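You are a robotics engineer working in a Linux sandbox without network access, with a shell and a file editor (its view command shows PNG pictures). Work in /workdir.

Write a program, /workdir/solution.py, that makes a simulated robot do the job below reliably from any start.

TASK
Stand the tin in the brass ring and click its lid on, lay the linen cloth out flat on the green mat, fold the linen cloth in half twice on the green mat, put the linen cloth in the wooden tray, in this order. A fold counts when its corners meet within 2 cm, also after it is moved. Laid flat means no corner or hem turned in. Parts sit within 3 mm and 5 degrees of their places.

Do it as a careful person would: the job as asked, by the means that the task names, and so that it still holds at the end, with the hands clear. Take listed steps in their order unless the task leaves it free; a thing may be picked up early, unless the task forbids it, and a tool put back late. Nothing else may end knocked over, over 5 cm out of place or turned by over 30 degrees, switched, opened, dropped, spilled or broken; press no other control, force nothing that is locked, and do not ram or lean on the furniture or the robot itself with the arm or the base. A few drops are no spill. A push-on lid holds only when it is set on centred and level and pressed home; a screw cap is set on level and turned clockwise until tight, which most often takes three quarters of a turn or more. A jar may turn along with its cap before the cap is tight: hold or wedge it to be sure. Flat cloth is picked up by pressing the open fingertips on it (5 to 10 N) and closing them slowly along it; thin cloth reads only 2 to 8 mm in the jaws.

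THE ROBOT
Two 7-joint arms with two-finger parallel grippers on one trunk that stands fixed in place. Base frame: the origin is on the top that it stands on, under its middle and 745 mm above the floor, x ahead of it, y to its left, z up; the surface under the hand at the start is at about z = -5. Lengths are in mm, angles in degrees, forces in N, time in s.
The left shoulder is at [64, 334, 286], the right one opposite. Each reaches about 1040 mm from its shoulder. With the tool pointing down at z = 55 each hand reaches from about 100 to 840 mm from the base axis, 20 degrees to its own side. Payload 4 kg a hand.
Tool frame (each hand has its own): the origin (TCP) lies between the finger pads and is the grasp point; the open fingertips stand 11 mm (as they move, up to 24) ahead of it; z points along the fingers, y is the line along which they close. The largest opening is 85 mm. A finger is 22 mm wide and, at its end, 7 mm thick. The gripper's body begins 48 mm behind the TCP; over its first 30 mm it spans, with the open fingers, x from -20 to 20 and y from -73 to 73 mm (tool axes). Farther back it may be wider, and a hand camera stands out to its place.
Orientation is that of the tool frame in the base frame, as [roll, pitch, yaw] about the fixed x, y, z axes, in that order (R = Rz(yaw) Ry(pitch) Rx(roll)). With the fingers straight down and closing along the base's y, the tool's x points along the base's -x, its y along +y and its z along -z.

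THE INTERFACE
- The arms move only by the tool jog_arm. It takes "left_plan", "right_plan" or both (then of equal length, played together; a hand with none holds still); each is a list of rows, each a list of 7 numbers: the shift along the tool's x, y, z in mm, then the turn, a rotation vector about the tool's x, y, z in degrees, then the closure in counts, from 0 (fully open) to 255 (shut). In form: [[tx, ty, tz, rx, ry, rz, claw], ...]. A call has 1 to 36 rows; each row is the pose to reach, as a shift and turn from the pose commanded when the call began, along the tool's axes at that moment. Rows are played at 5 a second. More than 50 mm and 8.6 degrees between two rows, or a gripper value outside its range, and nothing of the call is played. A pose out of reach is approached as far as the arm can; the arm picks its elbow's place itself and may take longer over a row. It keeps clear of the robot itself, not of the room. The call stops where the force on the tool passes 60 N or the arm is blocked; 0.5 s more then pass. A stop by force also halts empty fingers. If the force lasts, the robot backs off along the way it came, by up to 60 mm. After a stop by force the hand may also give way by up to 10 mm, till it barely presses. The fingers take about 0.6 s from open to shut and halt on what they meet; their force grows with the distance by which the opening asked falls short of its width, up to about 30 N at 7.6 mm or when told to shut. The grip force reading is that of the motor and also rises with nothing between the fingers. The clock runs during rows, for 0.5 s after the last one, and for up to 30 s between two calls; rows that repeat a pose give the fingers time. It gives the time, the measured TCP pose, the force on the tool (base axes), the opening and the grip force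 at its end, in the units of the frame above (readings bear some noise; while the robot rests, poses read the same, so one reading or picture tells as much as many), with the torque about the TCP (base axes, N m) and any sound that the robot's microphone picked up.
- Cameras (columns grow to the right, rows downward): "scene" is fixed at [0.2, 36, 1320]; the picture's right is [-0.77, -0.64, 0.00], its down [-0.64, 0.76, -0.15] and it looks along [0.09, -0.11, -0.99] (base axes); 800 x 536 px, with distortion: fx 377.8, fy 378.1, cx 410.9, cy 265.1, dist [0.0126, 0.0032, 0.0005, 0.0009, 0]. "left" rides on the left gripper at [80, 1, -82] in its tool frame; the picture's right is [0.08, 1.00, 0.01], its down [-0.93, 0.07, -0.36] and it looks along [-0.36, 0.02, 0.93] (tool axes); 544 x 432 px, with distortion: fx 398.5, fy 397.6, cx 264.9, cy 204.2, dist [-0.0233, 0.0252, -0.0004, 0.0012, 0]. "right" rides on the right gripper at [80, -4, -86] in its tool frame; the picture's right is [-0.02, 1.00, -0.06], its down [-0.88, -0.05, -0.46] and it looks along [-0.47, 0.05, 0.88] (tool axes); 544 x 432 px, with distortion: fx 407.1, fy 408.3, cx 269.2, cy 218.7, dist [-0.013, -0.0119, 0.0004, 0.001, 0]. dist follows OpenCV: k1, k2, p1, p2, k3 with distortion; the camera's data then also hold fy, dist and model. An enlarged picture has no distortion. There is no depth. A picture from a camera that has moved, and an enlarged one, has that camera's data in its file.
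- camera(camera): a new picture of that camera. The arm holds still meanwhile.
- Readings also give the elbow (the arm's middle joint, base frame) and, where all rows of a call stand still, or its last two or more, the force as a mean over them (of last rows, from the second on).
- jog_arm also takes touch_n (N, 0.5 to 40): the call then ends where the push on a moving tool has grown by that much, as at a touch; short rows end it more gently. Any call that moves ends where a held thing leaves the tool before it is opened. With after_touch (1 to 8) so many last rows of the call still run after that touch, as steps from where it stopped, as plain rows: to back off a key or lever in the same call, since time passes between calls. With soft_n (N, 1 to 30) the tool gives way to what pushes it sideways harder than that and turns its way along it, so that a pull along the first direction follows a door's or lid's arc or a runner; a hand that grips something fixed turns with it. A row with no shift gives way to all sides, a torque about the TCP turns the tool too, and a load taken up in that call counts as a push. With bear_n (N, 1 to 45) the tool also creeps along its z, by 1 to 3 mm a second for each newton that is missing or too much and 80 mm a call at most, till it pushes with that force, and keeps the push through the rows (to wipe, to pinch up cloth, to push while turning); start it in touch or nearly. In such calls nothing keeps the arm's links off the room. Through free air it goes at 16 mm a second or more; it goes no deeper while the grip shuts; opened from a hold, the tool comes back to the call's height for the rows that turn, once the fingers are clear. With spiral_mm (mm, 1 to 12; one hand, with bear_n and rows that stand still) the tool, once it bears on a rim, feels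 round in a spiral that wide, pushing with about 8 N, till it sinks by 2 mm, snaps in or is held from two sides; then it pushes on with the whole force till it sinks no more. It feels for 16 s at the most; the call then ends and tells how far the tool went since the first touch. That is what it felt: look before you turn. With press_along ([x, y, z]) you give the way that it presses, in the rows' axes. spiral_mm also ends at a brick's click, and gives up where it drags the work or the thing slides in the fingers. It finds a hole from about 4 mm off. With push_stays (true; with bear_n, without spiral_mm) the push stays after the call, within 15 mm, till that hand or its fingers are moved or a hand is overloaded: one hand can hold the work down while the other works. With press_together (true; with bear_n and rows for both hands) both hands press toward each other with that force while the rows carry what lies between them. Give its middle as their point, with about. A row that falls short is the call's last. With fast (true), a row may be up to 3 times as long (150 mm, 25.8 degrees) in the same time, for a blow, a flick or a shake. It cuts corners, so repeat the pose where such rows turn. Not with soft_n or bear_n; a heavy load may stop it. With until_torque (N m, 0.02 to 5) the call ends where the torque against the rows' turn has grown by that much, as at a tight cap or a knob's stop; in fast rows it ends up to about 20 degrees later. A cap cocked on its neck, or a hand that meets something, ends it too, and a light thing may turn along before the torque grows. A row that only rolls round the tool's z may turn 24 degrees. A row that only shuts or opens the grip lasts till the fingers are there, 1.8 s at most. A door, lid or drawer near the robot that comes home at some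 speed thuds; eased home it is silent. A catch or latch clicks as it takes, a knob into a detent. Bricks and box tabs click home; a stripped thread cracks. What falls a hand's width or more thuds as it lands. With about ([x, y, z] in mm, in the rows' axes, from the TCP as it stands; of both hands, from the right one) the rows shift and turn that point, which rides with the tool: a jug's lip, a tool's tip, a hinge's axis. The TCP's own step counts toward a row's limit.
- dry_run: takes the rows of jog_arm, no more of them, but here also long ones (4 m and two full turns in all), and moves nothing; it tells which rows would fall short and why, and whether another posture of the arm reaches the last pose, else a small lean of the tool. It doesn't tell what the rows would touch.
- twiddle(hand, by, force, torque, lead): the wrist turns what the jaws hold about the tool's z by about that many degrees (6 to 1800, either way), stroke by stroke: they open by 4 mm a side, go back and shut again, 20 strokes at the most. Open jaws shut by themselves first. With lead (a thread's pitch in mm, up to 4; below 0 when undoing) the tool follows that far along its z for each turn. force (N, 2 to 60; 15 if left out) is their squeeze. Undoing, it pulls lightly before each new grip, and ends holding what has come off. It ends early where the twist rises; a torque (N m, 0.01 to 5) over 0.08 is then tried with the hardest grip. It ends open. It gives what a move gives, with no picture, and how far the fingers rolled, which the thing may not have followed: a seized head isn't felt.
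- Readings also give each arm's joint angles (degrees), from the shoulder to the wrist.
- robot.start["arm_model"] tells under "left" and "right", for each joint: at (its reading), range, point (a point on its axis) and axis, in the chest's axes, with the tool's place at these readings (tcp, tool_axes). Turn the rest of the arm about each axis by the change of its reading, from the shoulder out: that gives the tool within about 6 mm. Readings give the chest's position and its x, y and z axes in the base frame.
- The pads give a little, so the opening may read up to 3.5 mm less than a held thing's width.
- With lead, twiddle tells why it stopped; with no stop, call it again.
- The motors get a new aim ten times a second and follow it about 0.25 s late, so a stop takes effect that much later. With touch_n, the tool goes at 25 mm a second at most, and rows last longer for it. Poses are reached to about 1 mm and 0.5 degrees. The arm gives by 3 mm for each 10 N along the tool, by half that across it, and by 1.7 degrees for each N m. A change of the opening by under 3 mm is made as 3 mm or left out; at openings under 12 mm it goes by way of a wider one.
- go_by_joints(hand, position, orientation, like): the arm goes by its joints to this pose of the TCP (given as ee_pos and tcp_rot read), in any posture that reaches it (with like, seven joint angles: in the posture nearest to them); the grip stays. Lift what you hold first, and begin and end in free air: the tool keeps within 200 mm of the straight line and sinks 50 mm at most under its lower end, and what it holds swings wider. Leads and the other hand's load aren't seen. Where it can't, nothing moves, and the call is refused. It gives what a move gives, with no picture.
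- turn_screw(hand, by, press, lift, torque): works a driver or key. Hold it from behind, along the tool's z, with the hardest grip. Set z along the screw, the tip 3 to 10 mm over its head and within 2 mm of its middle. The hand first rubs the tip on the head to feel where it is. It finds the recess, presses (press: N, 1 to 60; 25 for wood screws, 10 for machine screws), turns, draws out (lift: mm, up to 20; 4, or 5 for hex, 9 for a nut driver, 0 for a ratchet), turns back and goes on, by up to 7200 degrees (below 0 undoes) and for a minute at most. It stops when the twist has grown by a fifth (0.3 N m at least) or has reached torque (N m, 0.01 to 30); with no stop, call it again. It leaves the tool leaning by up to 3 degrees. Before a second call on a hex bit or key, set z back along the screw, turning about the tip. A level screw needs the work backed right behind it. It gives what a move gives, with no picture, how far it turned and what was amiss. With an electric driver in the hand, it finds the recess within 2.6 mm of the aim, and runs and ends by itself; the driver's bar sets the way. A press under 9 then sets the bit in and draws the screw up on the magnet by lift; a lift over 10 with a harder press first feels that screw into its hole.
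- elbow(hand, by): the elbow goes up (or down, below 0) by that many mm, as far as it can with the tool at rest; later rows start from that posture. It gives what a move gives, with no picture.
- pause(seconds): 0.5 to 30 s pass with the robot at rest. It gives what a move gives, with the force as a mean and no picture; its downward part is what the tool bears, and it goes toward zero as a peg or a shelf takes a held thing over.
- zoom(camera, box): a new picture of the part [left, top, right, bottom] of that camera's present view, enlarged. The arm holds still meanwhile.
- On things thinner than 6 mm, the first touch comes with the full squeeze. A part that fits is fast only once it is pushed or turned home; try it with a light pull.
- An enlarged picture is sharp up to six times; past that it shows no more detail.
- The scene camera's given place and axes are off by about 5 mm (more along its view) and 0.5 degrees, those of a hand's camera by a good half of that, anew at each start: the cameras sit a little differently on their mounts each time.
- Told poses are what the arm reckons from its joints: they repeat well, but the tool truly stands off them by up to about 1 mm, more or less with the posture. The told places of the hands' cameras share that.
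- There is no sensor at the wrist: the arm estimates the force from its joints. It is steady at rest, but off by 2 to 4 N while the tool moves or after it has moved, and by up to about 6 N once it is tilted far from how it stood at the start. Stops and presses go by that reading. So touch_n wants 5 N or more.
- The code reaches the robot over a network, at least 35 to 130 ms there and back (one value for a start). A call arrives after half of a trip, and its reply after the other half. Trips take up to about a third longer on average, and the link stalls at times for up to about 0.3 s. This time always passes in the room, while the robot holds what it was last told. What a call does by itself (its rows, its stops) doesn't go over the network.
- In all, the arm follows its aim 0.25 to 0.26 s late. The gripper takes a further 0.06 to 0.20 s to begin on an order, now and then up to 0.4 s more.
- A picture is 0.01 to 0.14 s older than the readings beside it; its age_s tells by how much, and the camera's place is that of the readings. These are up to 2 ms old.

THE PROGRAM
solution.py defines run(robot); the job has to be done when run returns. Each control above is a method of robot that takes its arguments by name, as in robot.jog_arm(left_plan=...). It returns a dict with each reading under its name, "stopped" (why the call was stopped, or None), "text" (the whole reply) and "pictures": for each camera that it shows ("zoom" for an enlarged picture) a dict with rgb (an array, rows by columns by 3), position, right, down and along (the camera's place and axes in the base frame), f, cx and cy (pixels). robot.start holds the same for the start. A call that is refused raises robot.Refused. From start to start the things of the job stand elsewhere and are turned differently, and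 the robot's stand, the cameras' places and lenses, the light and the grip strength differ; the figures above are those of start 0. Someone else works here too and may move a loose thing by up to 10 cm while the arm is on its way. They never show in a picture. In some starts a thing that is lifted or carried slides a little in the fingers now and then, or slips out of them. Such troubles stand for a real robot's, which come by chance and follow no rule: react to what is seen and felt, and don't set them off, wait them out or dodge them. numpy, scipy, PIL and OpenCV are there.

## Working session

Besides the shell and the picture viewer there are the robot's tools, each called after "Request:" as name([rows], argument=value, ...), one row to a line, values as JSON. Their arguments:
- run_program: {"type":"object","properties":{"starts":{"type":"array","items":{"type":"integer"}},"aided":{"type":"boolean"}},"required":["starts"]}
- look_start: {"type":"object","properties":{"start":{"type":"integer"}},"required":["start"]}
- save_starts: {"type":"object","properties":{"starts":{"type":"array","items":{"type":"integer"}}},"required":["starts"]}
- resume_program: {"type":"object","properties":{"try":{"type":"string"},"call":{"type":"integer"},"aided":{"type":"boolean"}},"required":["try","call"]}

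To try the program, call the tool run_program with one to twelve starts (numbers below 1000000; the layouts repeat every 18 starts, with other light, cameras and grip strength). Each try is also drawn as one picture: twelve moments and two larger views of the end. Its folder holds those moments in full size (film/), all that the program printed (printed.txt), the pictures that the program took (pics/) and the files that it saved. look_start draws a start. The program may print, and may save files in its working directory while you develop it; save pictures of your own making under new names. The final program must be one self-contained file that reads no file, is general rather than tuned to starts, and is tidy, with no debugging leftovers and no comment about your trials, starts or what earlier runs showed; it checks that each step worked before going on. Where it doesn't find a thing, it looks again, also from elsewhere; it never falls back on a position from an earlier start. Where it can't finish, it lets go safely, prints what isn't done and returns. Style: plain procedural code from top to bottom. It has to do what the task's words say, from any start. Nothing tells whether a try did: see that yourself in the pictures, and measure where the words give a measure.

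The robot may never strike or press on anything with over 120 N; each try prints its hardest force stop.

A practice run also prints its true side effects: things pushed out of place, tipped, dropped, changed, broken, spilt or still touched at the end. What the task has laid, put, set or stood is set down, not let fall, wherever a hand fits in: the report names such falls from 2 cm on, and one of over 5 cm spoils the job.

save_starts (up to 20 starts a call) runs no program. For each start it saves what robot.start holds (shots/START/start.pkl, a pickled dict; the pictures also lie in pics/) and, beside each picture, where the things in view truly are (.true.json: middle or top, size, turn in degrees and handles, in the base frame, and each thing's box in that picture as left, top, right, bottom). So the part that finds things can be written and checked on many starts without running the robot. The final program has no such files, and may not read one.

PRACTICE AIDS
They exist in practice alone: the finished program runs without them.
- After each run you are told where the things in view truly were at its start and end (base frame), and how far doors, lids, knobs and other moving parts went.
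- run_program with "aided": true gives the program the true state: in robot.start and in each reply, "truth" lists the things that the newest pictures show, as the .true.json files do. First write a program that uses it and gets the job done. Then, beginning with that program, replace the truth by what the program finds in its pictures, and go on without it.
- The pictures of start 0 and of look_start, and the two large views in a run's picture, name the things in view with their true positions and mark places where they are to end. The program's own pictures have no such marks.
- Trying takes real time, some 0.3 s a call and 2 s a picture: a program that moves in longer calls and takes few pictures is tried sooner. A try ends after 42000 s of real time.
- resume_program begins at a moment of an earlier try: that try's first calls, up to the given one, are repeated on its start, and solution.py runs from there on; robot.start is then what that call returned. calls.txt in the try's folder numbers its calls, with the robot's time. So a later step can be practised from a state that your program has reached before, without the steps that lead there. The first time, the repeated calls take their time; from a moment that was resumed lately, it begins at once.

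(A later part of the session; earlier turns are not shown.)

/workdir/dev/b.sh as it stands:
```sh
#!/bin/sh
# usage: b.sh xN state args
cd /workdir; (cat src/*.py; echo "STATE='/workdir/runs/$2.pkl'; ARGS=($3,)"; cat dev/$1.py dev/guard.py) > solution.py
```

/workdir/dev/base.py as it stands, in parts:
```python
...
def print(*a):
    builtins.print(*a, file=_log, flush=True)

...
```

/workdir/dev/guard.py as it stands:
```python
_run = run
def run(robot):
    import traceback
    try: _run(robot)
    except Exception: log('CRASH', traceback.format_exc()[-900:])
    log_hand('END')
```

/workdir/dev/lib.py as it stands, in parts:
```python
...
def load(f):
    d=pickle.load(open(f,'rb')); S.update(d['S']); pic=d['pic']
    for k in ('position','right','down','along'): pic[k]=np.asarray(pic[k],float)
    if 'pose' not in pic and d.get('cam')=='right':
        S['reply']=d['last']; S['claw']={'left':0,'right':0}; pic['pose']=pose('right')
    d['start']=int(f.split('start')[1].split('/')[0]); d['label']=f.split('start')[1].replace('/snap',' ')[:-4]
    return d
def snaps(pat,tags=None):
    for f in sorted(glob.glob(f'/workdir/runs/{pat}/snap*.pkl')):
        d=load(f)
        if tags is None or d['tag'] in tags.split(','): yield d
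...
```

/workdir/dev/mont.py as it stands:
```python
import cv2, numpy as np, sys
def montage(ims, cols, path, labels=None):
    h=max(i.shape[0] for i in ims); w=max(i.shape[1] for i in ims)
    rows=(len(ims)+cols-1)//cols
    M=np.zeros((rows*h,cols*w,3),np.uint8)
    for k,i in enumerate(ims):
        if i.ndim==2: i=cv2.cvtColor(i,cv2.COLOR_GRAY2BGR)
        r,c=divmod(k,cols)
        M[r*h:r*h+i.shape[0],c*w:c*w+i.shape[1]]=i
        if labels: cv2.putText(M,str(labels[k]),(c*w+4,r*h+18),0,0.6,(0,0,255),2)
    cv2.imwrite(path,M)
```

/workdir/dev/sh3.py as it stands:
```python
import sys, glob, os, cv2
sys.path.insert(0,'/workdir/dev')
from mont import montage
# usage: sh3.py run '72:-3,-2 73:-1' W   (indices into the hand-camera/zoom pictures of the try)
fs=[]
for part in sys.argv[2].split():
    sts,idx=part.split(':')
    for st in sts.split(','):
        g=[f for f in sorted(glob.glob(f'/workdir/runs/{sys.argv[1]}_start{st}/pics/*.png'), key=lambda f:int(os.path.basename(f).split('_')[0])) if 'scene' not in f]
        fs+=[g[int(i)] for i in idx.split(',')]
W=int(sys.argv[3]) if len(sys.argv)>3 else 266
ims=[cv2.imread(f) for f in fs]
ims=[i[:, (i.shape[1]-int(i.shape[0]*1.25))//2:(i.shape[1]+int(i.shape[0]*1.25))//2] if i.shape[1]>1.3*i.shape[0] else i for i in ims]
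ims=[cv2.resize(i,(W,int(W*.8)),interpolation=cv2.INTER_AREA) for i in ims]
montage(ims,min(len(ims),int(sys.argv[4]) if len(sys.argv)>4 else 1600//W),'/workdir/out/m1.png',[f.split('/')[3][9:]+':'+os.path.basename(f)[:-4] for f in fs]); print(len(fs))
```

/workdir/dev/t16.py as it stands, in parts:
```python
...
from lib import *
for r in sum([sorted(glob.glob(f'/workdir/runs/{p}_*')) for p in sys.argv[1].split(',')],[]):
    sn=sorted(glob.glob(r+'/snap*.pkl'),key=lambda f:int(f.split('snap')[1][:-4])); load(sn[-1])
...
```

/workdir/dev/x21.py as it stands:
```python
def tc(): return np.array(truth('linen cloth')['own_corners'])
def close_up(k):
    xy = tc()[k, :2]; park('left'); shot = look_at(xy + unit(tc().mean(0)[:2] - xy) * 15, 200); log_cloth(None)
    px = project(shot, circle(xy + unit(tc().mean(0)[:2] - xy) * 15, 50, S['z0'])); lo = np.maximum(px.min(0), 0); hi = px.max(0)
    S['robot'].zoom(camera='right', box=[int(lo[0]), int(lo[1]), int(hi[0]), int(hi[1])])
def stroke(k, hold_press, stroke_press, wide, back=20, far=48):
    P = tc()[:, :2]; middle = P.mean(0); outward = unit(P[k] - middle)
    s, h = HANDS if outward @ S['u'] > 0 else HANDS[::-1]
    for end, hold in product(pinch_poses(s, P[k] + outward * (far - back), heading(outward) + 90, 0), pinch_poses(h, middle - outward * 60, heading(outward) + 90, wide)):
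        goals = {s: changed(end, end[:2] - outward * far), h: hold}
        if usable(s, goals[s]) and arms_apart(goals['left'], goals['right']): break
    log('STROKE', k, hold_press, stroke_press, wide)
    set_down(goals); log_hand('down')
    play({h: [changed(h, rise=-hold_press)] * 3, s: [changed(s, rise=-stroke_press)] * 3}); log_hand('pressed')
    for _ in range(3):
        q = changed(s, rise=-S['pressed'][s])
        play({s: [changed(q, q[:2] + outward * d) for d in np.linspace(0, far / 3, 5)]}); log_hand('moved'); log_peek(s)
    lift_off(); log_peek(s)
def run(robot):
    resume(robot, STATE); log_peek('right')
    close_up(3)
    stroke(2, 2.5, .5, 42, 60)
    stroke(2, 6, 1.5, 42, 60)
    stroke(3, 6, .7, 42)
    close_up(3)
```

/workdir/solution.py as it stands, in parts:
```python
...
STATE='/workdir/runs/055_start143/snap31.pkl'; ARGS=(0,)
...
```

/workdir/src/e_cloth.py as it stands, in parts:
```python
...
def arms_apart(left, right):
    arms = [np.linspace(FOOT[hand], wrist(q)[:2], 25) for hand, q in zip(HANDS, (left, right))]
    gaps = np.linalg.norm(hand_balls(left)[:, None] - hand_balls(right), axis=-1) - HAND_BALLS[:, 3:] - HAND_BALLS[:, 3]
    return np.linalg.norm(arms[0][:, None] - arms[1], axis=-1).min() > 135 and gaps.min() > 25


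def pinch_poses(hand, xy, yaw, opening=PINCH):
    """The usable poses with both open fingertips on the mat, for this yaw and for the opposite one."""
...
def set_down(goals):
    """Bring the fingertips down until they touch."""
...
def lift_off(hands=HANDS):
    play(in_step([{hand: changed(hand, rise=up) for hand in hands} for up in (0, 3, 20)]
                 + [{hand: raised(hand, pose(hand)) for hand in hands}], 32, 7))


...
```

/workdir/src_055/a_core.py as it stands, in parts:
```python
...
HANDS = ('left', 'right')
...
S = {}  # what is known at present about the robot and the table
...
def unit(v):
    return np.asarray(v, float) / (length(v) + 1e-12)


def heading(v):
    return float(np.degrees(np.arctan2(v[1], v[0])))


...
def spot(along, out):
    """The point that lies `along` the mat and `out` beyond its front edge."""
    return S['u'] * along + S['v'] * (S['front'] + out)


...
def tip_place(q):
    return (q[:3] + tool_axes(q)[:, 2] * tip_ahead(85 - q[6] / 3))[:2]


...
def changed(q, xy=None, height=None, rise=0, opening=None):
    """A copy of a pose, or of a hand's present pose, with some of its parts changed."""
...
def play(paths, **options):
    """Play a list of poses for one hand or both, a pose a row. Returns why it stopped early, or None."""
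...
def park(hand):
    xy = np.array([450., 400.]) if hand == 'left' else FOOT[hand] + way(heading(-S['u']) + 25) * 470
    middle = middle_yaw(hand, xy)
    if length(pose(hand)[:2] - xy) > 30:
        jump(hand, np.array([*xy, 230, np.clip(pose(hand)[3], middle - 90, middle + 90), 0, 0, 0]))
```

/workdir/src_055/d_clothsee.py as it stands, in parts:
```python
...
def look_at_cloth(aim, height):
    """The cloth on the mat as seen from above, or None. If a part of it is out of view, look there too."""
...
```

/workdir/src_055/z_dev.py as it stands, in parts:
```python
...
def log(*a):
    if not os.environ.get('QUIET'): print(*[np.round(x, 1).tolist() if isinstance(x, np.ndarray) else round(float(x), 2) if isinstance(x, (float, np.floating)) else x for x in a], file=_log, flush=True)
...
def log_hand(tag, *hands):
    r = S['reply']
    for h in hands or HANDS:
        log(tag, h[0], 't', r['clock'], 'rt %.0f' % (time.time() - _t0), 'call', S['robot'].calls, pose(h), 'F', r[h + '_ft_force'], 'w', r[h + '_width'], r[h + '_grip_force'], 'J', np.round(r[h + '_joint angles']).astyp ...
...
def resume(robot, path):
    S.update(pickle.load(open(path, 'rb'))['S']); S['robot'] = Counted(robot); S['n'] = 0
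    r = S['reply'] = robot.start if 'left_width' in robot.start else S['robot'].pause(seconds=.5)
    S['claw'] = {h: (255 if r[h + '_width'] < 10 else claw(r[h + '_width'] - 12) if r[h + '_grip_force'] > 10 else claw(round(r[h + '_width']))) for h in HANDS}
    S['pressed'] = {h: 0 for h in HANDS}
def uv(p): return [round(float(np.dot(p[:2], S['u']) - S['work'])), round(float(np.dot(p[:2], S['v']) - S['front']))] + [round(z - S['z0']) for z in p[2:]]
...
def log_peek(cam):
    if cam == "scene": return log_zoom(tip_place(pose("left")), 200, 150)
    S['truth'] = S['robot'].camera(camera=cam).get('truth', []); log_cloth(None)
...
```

Request:
resume_program(try="055_start143", call=235, aided=true)

```text
start 143: the program ran to its end; ended at 647 s after 55 calls; force stops 0; side effects: none; picture: runs/056_start143/film.png
truly, at the start (base frame, mm): wooden tray middle [558.0, -339.0, 8.0], turned 97.0 degrees; wax tin middle [530.0, -347.0, 16.0], turned 97.0 degrees; tin lid middle [529.0, -266.0, 8.0], turned 97.0 degrees; linen cloth middle [250.0, -366.0, 13.0], its own corners [[288.0, -373.0, -3.0], [365.0, -292.0, 9.0], [125.0, -330.0, -3.0], [171.0, -448.0, -3.0]], 29% lying open; wooden tray top [553.0, -303.0, 2.0], turned 97.0 degrees; star block middle [501.0, -634.0, 8.0], turned 142.0 degrees; letter i block middle [409.0, -547.0, 8.0], turned 110.0 degrees; wooden reglet middle [385.0, -665.0, 6.0], turned 86.0 degrees; letter b block middle [437.0, -705.0, 7.0], turned 108.0 degrees; metal furniture bar middle [311.0, -607.0, 6.0], turned 95.0 degrees; spring quoin middle [230.0, -630.0, 12.0], turned 75.0 degrees; type chase middle [454.0, -876.0, 7.0], turned 91.0 degrees; bookplate leaflet middle [182.0, -940.0, 135.0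], turned 87.0 degrees
truly, at the end (base frame, mm): wooden tray middle [558.0, -339.0, 8.0], turned 97.0 degrees; tin lid middle [552.0, -444.0, 27.0], turned 97.0 degrees; linen cloth middle [408.0, 8.0, -2.0], its own corners [[295.0, -194.0, 2.0], [608.0, -104.0, -1.0], [519.0, 209.0, 1.0], [224.0, 110.0, -3.0]], 94% lying open; green mat top [240.0, 153.0, -4.0], turned 102.0 degrees; wooden tray top [553.0, -303.0, 2.0], turned 97.0 degrees
```

```bash
cd /workdir && cat > dev/short.sh <<'E'
sed -E 's/ t [0-9.]+ rt [0-9]+ call [0-9]+ \[[^,]*, [^,]*, ([^,]*),[^]]*\]/ z \1/; s/ J \[.*//' /workdir/runs/$1*/log.txt | grep -v "snap\|^END" | awk '/^[a-z]+ [lr] z/{printf "%s  ",$0; next}{print}' | sed -E 's/, /,/g; s/ w [0-9.]+ [0-9.]+//g'
E
sh dev/short.sh 056
```

```text
CLOTH 0.97 top 13 [[-176,-360,4],[-149,-36,2],[179,-50,5],[135,-350,0]]
CLOTH 0.97 top 13 [[-176,-360,4],[-149,-36,2],[179,-50,5],[135,-350,0]]
STROKE 2 2.5 0.5 42
down l z 21.0 F [-0.2,-1.2,1.8]  down r z 19.9 F [-1.7,-0.5,3.7]  pressed l z 21.0 F [-0.4,-1.1,1.7]  pressed r z 19.7 F [-1.1,0.2,6.0]  moved l z 21.2 F [-1.7,-1.3,3.8]  moved r z 19.7 F [-1.0,0.3,6.0]  CLOTH 0.97 top 12 [[-176,-360,4],[-150,-36,2],[184,-47,3],[135,-350,0]]
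moved l z 21.1 F [-1.4,-1.6,4.9]  moved r z 19.7 F [-1.0,0.1,5.7]  CLOTH 0.95 top 12 [[-175,-359,4],[-146,-35,2],[188,-46,11],[135,-348,0]]
moved l z 21.1 F [-0.8,-3.1,4.6]  moved r z 19.7 F [-1.4,0.1,8.2]  CLOTH 0.94 top 14 [[-174,-358,4],[-142,-35,2],[191,-40,0],[137,-346,0]]
CLOTH 0.94 top 14 [[-172,-355,4],[-142,-35,2],[186,-43,0],[137,-346,0]]
STROKE 2 6 1.5 42
down l z 21.0 F [0.9,0.1,2.6]  down r z 19.7 F [-1.1,-0.7,3.7]  pressed l z 20.9 F [1.1,0.4,4.3]  pressed r z 19.4 F [-2.5,-3.1,15.4]  moved l z 20.8 F [-0.9,-2.3,4.9]  moved r z 19.4 F [-2.3,-2.6,15.3]  CLOTH 0.94 top 13 [[-169,-354,4],[-136,-31,2],[196,-37,7],[140,-341,0]]
moved l z 21.1 F [-2.9,-3.4,5.4]  moved r z 19.4 F [-1.9,-2.4,15.0]  CLOTH 0.93 top 14 [[-169,-353,4],[-133,-31,2],[199,-39,11],[140,-339,0]]
moved l z 21.2 F [-0.6,-3.5,5.5]  moved r z 19.4 F [-2.0,-2.1,15.0]  CLOTH 0.92 top 15 [[-169,-352,4],[-131,-31,2],[197,-34,10],[141,-339,0]]
CLOTH 0.92 top 14 [[-169,-352,5],[-132,-31,2],[189,-43,1],[141,-339,0]]
STROKE 3 6 0.7 42
down l z 21.0 F [0.6,-1.1,2.2]  down r z 19.8 F [-3.1,0.4,3.6]  pressed l z 20.9 F [0.0,-1.4,4.5]  pressed r z 19.7 F [-5.0,-2.0,14.6]  moved l z 20.9 F [2.6,0.5,4.2]  moved r z 19.7 F [-4.8,-2.0,14.4]  CLOTH 0.94 top 12 [[-167,-350,4],[-131,-30,2],[191,-40,0],[147,-348,0]]
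moved l z 21.1 F [2.2,-2.3,4.5]  moved r z 19.7 F [-4.8,-2.0,14.7]  CLOTH 0.97 top 11 [[-157,-357,4],[-130,-32,2],[197,-49,5],[159,-359,0]]
moved l z 21.0 F [3.0,-1.6,4.4]  moved r z 19.7 F [-4.8,-1.8,14.4]  CLOTH 0.96 top 11 [[-152,-359,5],[-128,-33,2],[198,-55,5],[165,-370,0]]
CLOTH 0.94 top 11 [[-151,-359,5],[-128,-34,2],[197,-56,4],[161,-365,0]]
CLOTH 0.94 top 11 [[-151,-359,5],[-128,-34,2],[197,-56,4],[161,-365,0]]
```

```bash
cd /workdir && python3 dev/sh3.py 056 '143:-16,-15,-14,-13,-12,-11,-6,-5,-4,-3,-2,-1' 320 6
```

```text
12
```

View /workdir/out/m1.png

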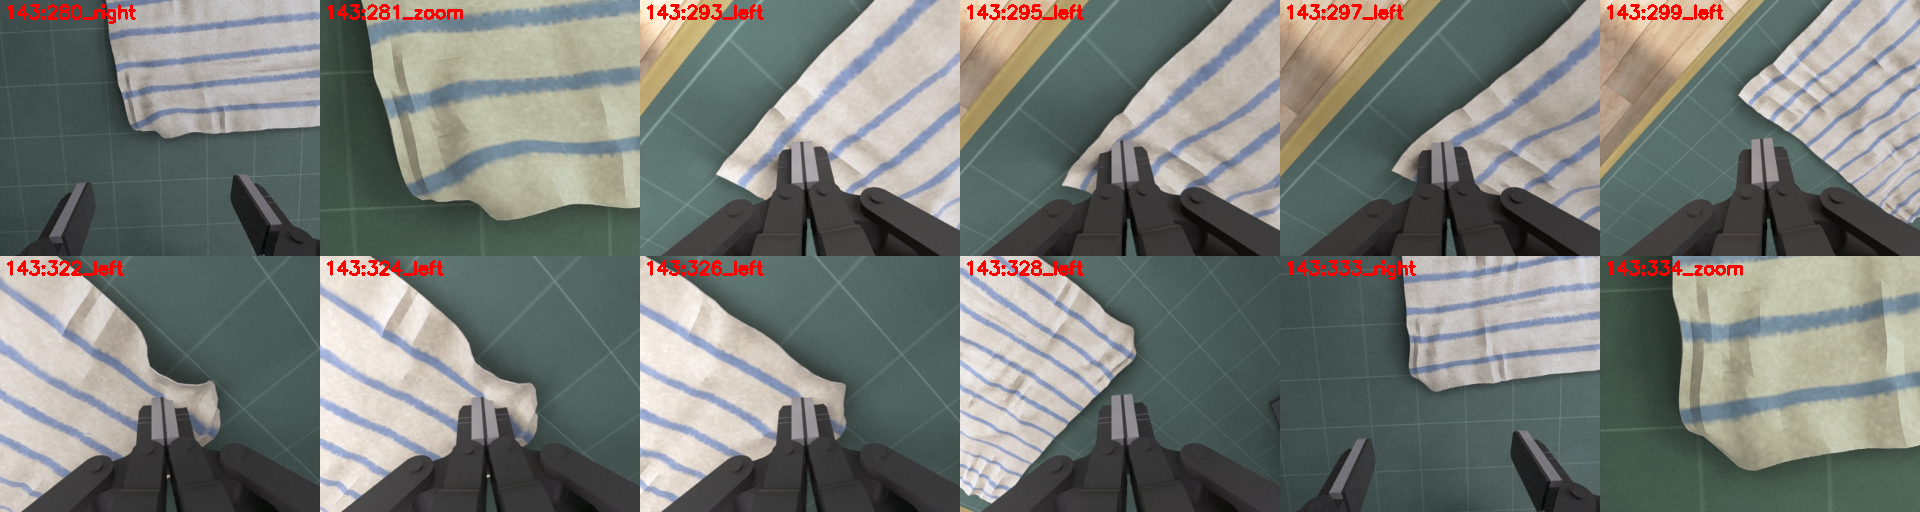

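```bash
cd /workdir/dev && cat > t19.py <<'E'
import os; os.environ['QUIET']='1'
from lib import *
import re,collections
for batch in sys.argv[1:]:
  res=collections.defaultdict(list); prog=collections.defaultdict(list)
  for r in sum([sorted(glob.glob(f'/workdir/runs/{p}_*')) for p in batch.split(',')],[]):
    sn=sorted(glob.glob(r+'/snap*.pkl'),key=lambda f:int(f.split('snap')[1][:-4]))
    if not sn: continue
    load(sn[-1])
    if 'work' not in S: continue
    cur=None; got=[]; kind=None
    for l in open(r+'/log.txt'):
        if l.startswith('CLOTH'):
            P=np.array(eval(l[l.index('[['):]),float); op2=float(l.split()[1])
            if kind=='g' and len(got)==2:
                (a,da),(b,db)=got; what='none' if min(da,db)>65 else 'one' if max(da,db)>65 else 'adj' if (a-b)%2 else 'diag'
                prog[('%.1f'%(op//.15*.15),what)].append(op2)
            op=op2; kind=None; got=[]; cur=None
        if l.startswith('pair'): w=l.split(); cur={'l':float(w[-5]),'r':float(w[-4])}
        if l.startswith('span'): kind=l.split()[2]
        if l.startswith('pinch '):
            q=np.array(eval(l[l.index('['):l.index(']')+1])); p=np.array(uv(tip_place(q))); D=np.linalg.norm(P[:,:2]-p,axis=1)
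            got.append((D.argmin(),D.min()))
            c=None if cur is None else cur[l.split()[1]]
            res[('op<.45' if op<.45 else 'op<.85' if op<.85 else 'op>.85', 'other' if c is None else 'c<.02' if c<.02 else 'c<.15' if c<.15 else 'c<.4' if c<.4 else 'c>.4')].append(D.min())
  print(batch)
  for k in sorted(res): print(k,len(res[k]),np.histogram(res[k],[0,20,28,42,65,999])[0])
  for k in sorted(prog): print(k,len(prog[k]),np.round(np.percentile(prog[k],[25,50,75]),2))
E
python3 t19.py 052,053
```

```text
052,053
('op<.45', 'c<.02') 32 [ 2  0  7 19  4]
('op<.45', 'c<.15') 22 [2 4 8 6 2]
('op<.45', 'c<.4') 19 [0 2 9 5 3]
('op<.45', 'c>.4') 37 [ 1  5 21  8  2]
('op<.45', 'other') 25 [ 0  9 15  1  0]
('op<.85', 'c<.02') 33 [ 3  3 15  9  3]
('op<.85', 'c<.15') 20 [4 3 8 3 2]
('op<.85', 'c<.4') 29 [ 1  2 24  1  1]
('op<.85', 'c>.4') 63 [ 1  5 50  5  2]
('op<.85', 'other') 1 [0 0 0 1 0]
('op>.85', 'c<.02') 11 [1 2 8 0 0]
('op>.85', 'c<.15') 7 [0 1 6 0 0]
('op>.85', 'c<.4') 21 [ 0  2 19  0  0]
('op>.85', 'c>.4') 109 [  0   6 102   1   0]
('op>.85', 'other') 36 [ 0  0  0  0 36]
('0.1', 'adj') 2 [0.52 0.54 0.57]
('0.1', 'diag') 3 [0.29 0.33 0.4 ]
('0.1', 'none') 2 [0.42 0.52 0.61]
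('0.1', 'one') 2 [0.61 0.62 0.62]
('0.3', 'adj') 20 [0.38 0.52 0.69]
('0.3', 'diag') 12 [0.39 0.44 0.53]
('0.3', 'one') 5 [0.51 0.52 0.63]
('0.4', 'adj') 18 [0.53 0.72 0.81]
('0.4', 'one') 4 [0.55 0.6  0.66]
('0.6', 'adj') 11 [0.68 0.69 0.73]
('0.6', 'diag') 1 [0.5 0.5 0.5]
('0.6', 'one') 2 [0.58 0.6  0.63]
('0.8', 'adj') 1 [0.84 0.84 0.84]
('0.8', 'one') 1 [0.84 0.84 0.84]
('0.9', 'adj') 2 [0.86 0.86 0.86]
('0.9', 'diag') 1 [0.51 0.51 0.51]
```

```bash
cd /workdir && python3 - <<'E'
s=open('dev/x21.py').read()
s=s[:s.index('def run(')].replace("log_hand('moved'); ","")+'''def press_long(k, back, seconds):
    P = tc()[:, :2]; outward = unit(P[k] - P.mean(0)); xy = P[k] - outward * back
    park('left'); q = min(pinch_poses('right', xy, heading(outward), 0), key=lambda q: abs(q[3] - 220))
    set_down({'right': q}); play({'right': [changed('right', rise=-14)] * 3}); log_hand('long', 'right'); log_peek('right')
    S['robot'].pause(seconds=seconds); lift_off(['right']); log_peek('right')
def run(robot):
    resume(robot, STATE); log_peek('right')
    close_up(2)
    stroke(2, 6, .7, 42, 25, 75)
    close_up(2)
    press_long(2, 10, 30)
    close_up(2)
    close_up(3)
    stroke(3, 6, .7, 42, 20, 90)
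    close_up(3)
'''
open('dev/x22.py','w').write(s)
E
sh dev/b.sh x22 055_start143/snap33 0
```

```text
(no output)
```

Request:
resume_program(try="055_start143", call=269, aided=true)

```text
start 143: the program ran to its end; ended at 782 s after 68 calls; force stops 0; side effects: none; picture: runs/057_start143/film.png
truly, at the start (base frame, mm): wooden tray middle [558.0, -339.0, 8.0], turned 97.0 degrees; wax tin middle [530.0, -347.0, 16.0], turned 97.0 degrees; tin lid middle [529.0, -266.0, 8.0], turned 97.0 degrees; linen cloth middle [250.0, -366.0, 13.0], its own corners [[288.0, -373.0, -3.0], [365.0, -292.0, 9.0], [125.0, -330.0, -3.0], [171.0, -448.0, -3.0]], 29% lying open; wooden tray top [553.0, -303.0, 2.0], turned 97.0 degrees; star block middle [501.0, -634.0, 8.0], turned 142.0 degrees; letter i block middle [409.0, -547.0, 8.0], turned 110.0 degrees; wooden reglet middle [385.0, -665.0, 6.0], turned 86.0 degrees; letter b block middle [437.0, -705.0, 7.0], turned 108.0 degrees; metal furniture bar middle [311.0, -607.0, 6.0], turned 95.0 degrees; spring quoin middle [230.0, -630.0, 12.0], turned 75.0 degrees; type chase middle [454.0, -876.0, 7.0], turned 91.0 degrees; bookplate leaflet middle [182.0, -940.0, 135.0], turned 87.0 degrees
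truly, at the end (base frame, mm): wooden tray middle [558.0, -339.0, 8.0], turned 97.0 degrees; tin lid middle [552.0, -444.0, 27.0], turned 97.0 degrees; linen cloth middle [429.0, 2.0, -2.0], its own corners [[304.0, -188.0, 1.0], [617.0, -119.0, -3.0], [548.0, 197.0, 1.0], [237.0, 129.0, -3.0]], 92% lying open; green mat top [240.0, 153.0, -4.0], turned 102.0 degrees; wooden tray top [553.0, -303.0, 2.0], turned 97.0 degrees
```

```bash
cd /workdir && sh dev/short.sh 057; cat > dev/zo.py <<'E'
import sys, glob, os, cv2
sys.path.insert(0,'/workdir/dev')
from mont import montage
fs=sorted(glob.glob(f'/workdir/runs/{sys.argv[1]}*/pics/*zoom.png')); W=int(sys.argv[2])
montage([cv2.resize(cv2.imread(f),(W,W)) for f in fs],min(len(fs),1600//W),'/workdir/out/m1.png')
E
python3 dev/zo.py 057 300
```

```text
CLOTH 0.98 top 15 [[-168,-353,5],[-156,-27,0],[163,-27,15],[158,-352,0]]
CLOTH 0.98 top 15 [[-168,-353,5],[-156,-27,0],[163,-27,15],[158,-352,0]]
STROKE 2 6 0.7 42
down l z 21.1 F [1.1,0.1,2.6]  down r z 19.8 F [-3.3,0.8,4.8]  pressed l z 21.0 F [1.1,-0.1,4.3]  pressed r z 19.5 F [-5.3,0.0,15.2]  CLOTH 0.95 top 15 [[-166,-348,4],[-146,-26,0],[181,-8,0],[161,-340,0]]
CLOTH 0.94 top 15 [[-166,-348,4],[-144,-25,0],[182,-7,-1],[162,-338,0]]
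CLOTH 0.93 top 14 [[-166,-348,4],[-144,-25,0],[173,-16,5],[162,-338,0]]
CLOTH 0.94 top 14 [[-166,-348,4],[-144,-25,0],[173,-16,4],[162,-338,0]]
CLOTH 0.94 top 14 [[-166,-348,4],[-144,-25,0],[173,-16,4],[162,-338,0]]
long r z 21.6 F [-4.1,-2.7,18.0]  CLOTH 0.94 top 14 [[-166,-347,4],[-144,-25,0],[175,-13,-1],[162,-338,0]]
CLOTH 0.94 top 14 [[-166,-347,4],[-144,-25,0],[174,-15,3],[162,-338,0]]
CLOTH 0.94 top 14 [[-166,-347,4],[-144,-25,0],[174,-15,3],[162,-338,0]]
CLOTH 0.94 top 14 [[-166,-347,4],[-144,-25,0],[174,-15,3],[162,-338,0]]
STROKE 3 6 0.7 42
down l z 23.2 F [0.0,-1.9,1.0]  down r z 19.8 F [-2.2,-1.0,2.2]  pressed l z 23.1 F [-0.1,-2.0,4.2]  pressed r z 19.6 F [-4.4,-2.1,12.4]  CLOTH 0.98 top 11 [[-154,-356,5],[-144,-26,0],[184,-23,4],[183,-356,0]]
CLOTH 0.92 top 14 [[-147,-349,4],[-144,-28,0],[179,-30,4],[177,-349,0]]
CLOTH 0.92 top 14 [[-147,-349,4],[-144,-28,0],[179,-30,4],[177,-349,0]]
CLOTH 0.92 top 14 [[-147,-349,4],[-144,-28,0],[179,-30,4],[177,-349,0]]
CLOTH 0.92 top 14 [[-147,-349,4],[-144,-28,0],[179,-30,4],[177,-349,0]]
```

View /workdir/out/m1.png

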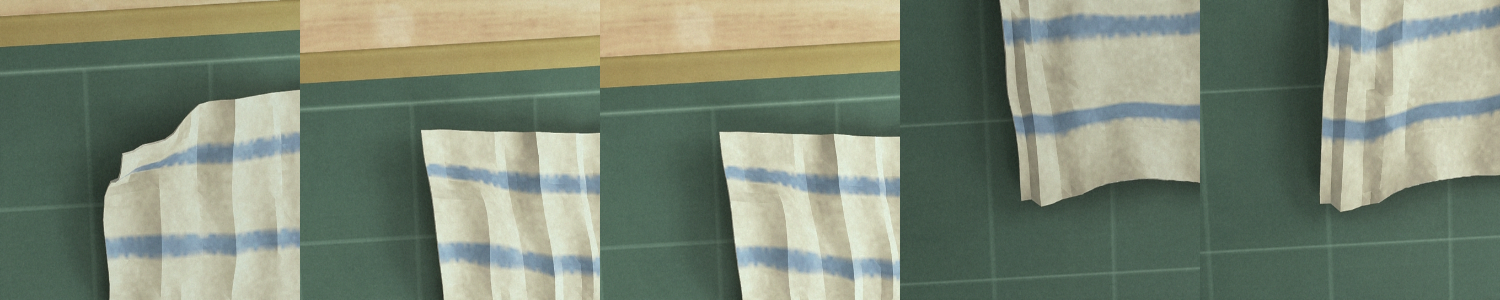

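```bash
cd /workdir && python3 - <<'E'
s=open('dev/x21.py').read()
s=s[:s.index('def stroke(')]+'''def strip(k, hold_press, stroke_press, wide, back=20, far=48):
    P = tc()[:, :2]; middle = P.mean(0); outward = unit(P[k] - middle)
    s, h = HANDS if outward @ S['u'] > 0 else HANDS[::-1]
    for end, hold in product(pinch_poses(s, P[k] - outward * back, heading(outward) + 90, 0), pinch_poses(h, middle + outward * 20, heading(outward), wide)):
        goals = {s: end, h: hold}
        if arms_apart(goals['left'], goals['right']): break
    log('STRIP', k, hold_press, stroke_press, wide)
    set_down(goals); log_hand('down')
    play({h: [changed(h, rise=-hold_press)] * 3, s: [changed(s, rise=-stroke_press)] * 3}); log_hand('pressed'); log_peek(s)
    for _ in range(4):
        q = changed(h, rise=-S['pressed'][h])
        play({h: [changed(q, q[:2] - outward * d) for d in np.linspace(0, far / 4, 5)]}); log_hand('moved'); log_peek(s)
    lift_off(); log_peek(s)
def run(robot):
    resume(robot, STATE); log_peek('right')
    strip(3, 6, .3, 42, 15, 80)
    close_up(3)
    close_up(1)
    strip(1, 6, 0, 42, 40, 70)
    close_up(1)
    look_at_cloth(spot(S['work'], -200), 570)
'''
open('dev/x23.py','w').write(s)
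E
sh dev/b.sh x23 055_start143/snap31 0
```

```text
(no output)
```

Request:
resume_program(try="055_start143", call=235, aided=true)

```text
start 143: the program ran to its end; ended at 659 s after 59 calls; force stops 0; side effects: none; picture: runs/058_start143/film.png
truly, at the start (base frame, mm): wooden tray middle [558.0, -339.0, 8.0], turned 97.0 degrees; wax tin middle [530.0, -347.0, 16.0], turned 97.0 degrees; tin lid middle [529.0, -266.0, 8.0], turned 97.0 degrees; linen cloth middle [250.0, -366.0, 13.0], its own corners [[288.0, -373.0, -3.0], [365.0, -292.0, 9.0], [125.0, -330.0, -3.0], [171.0, -448.0, -3.0]], 29% lying open; wooden tray top [553.0, -303.0, 2.0], turned 97.0 degrees; star block middle [501.0, -634.0, 8.0], turned 142.0 degrees; letter i block middle [409.0, -547.0, 8.0], turned 110.0 degrees; wooden reglet middle [385.0, -665.0, 6.0], turned 86.0 degrees; letter b block middle [437.0, -705.0, 7.0], turned 108.0 degrees; metal furniture bar middle [311.0, -607.0, 6.0], turned 95.0 degrees; spring quoin middle [230.0, -630.0, 12.0], turned 75.0 degrees; type chase middle [454.0, -876.0, 7.0], turned 91.0 degrees; bookplate leaflet middle [182.0, -940.0, 135.0], turned 87.0 degrees
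truly, at the end (base frame, mm): wooden tray middle [558.0, -339.0, 8.0], turned 97.0 degrees; wax tin middle [552.0, -444.0, 16.0], turned 98.0 degrees; tin lid middle [552.0, -444.0, 27.0], turned 97.0 degrees; linen cloth middle [441.0, -22.0, 0.0], its own corners [[344.0, -228.0, 0.0], [639.0, -114.0, -1.0], [568.0, 161.0, 1.0], [248.0, 89.0, -3.0]], 84% lying open; green mat top [240.0, 153.0, -4.0], turned 102.0 degrees; wooden tray top [553.0, -303.0, 2.0], turned 97.0 degrees
```

```bash
cd /workdir && sh dev/short.sh 058; python3 dev/sh3.py 058 '143:-19,-18,-17,-16,-15,-12,-10,-9,-7,-5,-2,-1' 280 6
```

```text
CLOTH 0.97 top 13 [[-176,-360,4],[-149,-36,2],[179,-50,5],[135,-350,0]]
STRIP 3 6 0.3 42
down l z 21.2 F [0.0,-0.7,1.5]  down r z 19.9 F [-1.6,-0.8,2.6]  pressed l z 21.2 F [-0.1,-0.8,1.3]  pressed r z 19.6 F [-4.1,-0.7,14.0]  CLOTH 0.97 top 15 [[-176,-359,4],[-149,-36,2],[179,-50,5],[142,-354,0]]
moved l z 21.1 F [0.4,-1.2,1.2]  moved r z 19.7 F [-4.1,2.4,14.8]  CLOTH 0.96 top 12 [[-178,-352,4],[-159,-30,2],[171,-42,5],[148,-364,0]]
moved l z 21.3 F [0.8,-1.2,1.5]  moved r z 19.6 F [-4.4,2.7,13.3]  CLOTH 0.96 top 12 [[-187,-340,4],[-171,-18,2],[160,-30,5],[139,-359,0]]
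moved l z 21.2 F [0.6,-1.3,1.5]  moved r z 19.5 F [-5.3,1.9,13.1]  CLOTH 0.95 top 12 [[-202,-326,4],[-185,-2,2],[146,-16,5],[127,-347,-1]]
moved l z 20.9 F [0.1,-1.0,0.8]  moved r z 19.6 F [-3.4,0.7,11.9]  CLOTH 0.92 top 13 [[-207,-316,4],[-201,8,2],[131,-1,5],[110,-323,0]]
CLOTH 0.93 top 13 [[-207,-315,4],[-203,7,2],[128,2,5],[112,-324,0]]
CLOTH 0.93 top 13 [[-207,-315,4],[-203,7,2],[128,2,5],[112,-324,0]]
CLOTH 0.93 top 13 [[-207,-315,4],[-203,7,2],[128,2,5],[112,-324,0]]
STRIP 1 6 0 42
down l z 20.4 F [0.2,-0.4,4.0]  down r z 21.6 F [-3.3,1.3,3.9]  pressed l z 20.3 F [-0.9,0.7,11.9]  pressed r z 21.7 F [-3.1,1.3,3.9]  CLOTH 0.93 top 13 [[-208,-315,4],[-202,8,1],[128,2,5],[112,-324,0]]
moved l z 20.0 F [3.4,-2.9,9.9]  moved r z 21.7 F [-3.2,1.6,3.8]  CLOTH 0.93 top 14 [[-208,-316,4],[-200,10,5],[129,1,5],[117,-328,0]]
moved l z 20.4 F [4.2,-3.3,9.6]  moved r z 21.8 F [-5.0,2.7,4.0]  CLOTH 0.93 top 20 [[-206,-314,4],[-193,9,9],[130,0,5],[120,-331,0]]
moved l z 20.4 F [2.8,-3.4,8.4]  moved r z 21.9 F [-1.8,1.9,1.6]  CLOTH 0.87 top 22 [[-204,-308,4],[-171,-3,0],[132,-9,4],[127,-338,0]]
moved l z 20.3 F [2.5,-2.1,8.6]  moved r z 21.5 F [-1.6,0.1,1.0]  CLOTH 0.85 top 23 [[-195,-316,4],[-146,-5,2],[136,-16,4],[135,-346,0]]
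CLOTH 0.84 top 31 [[-194,-318,3],[-144,-6,2],[140,-18,4],[136,-346,0]]
CLOTH 0.84 top 31 [[-194,-318,3],[-144,-6,2],[140,-18,4],[136,-346,0]]
CLOTH 0.84 top 31 [[-194,-318,3],[-144,-6,2],[140,-18,4],[136,-346,0]]
   seen [321.0,334.0,310.0,290.0] wavy 16.7 blunt 3.4 hidden 19 [[152,-28],[140,-349],[-194,-325],[-138,-20]]
12
```

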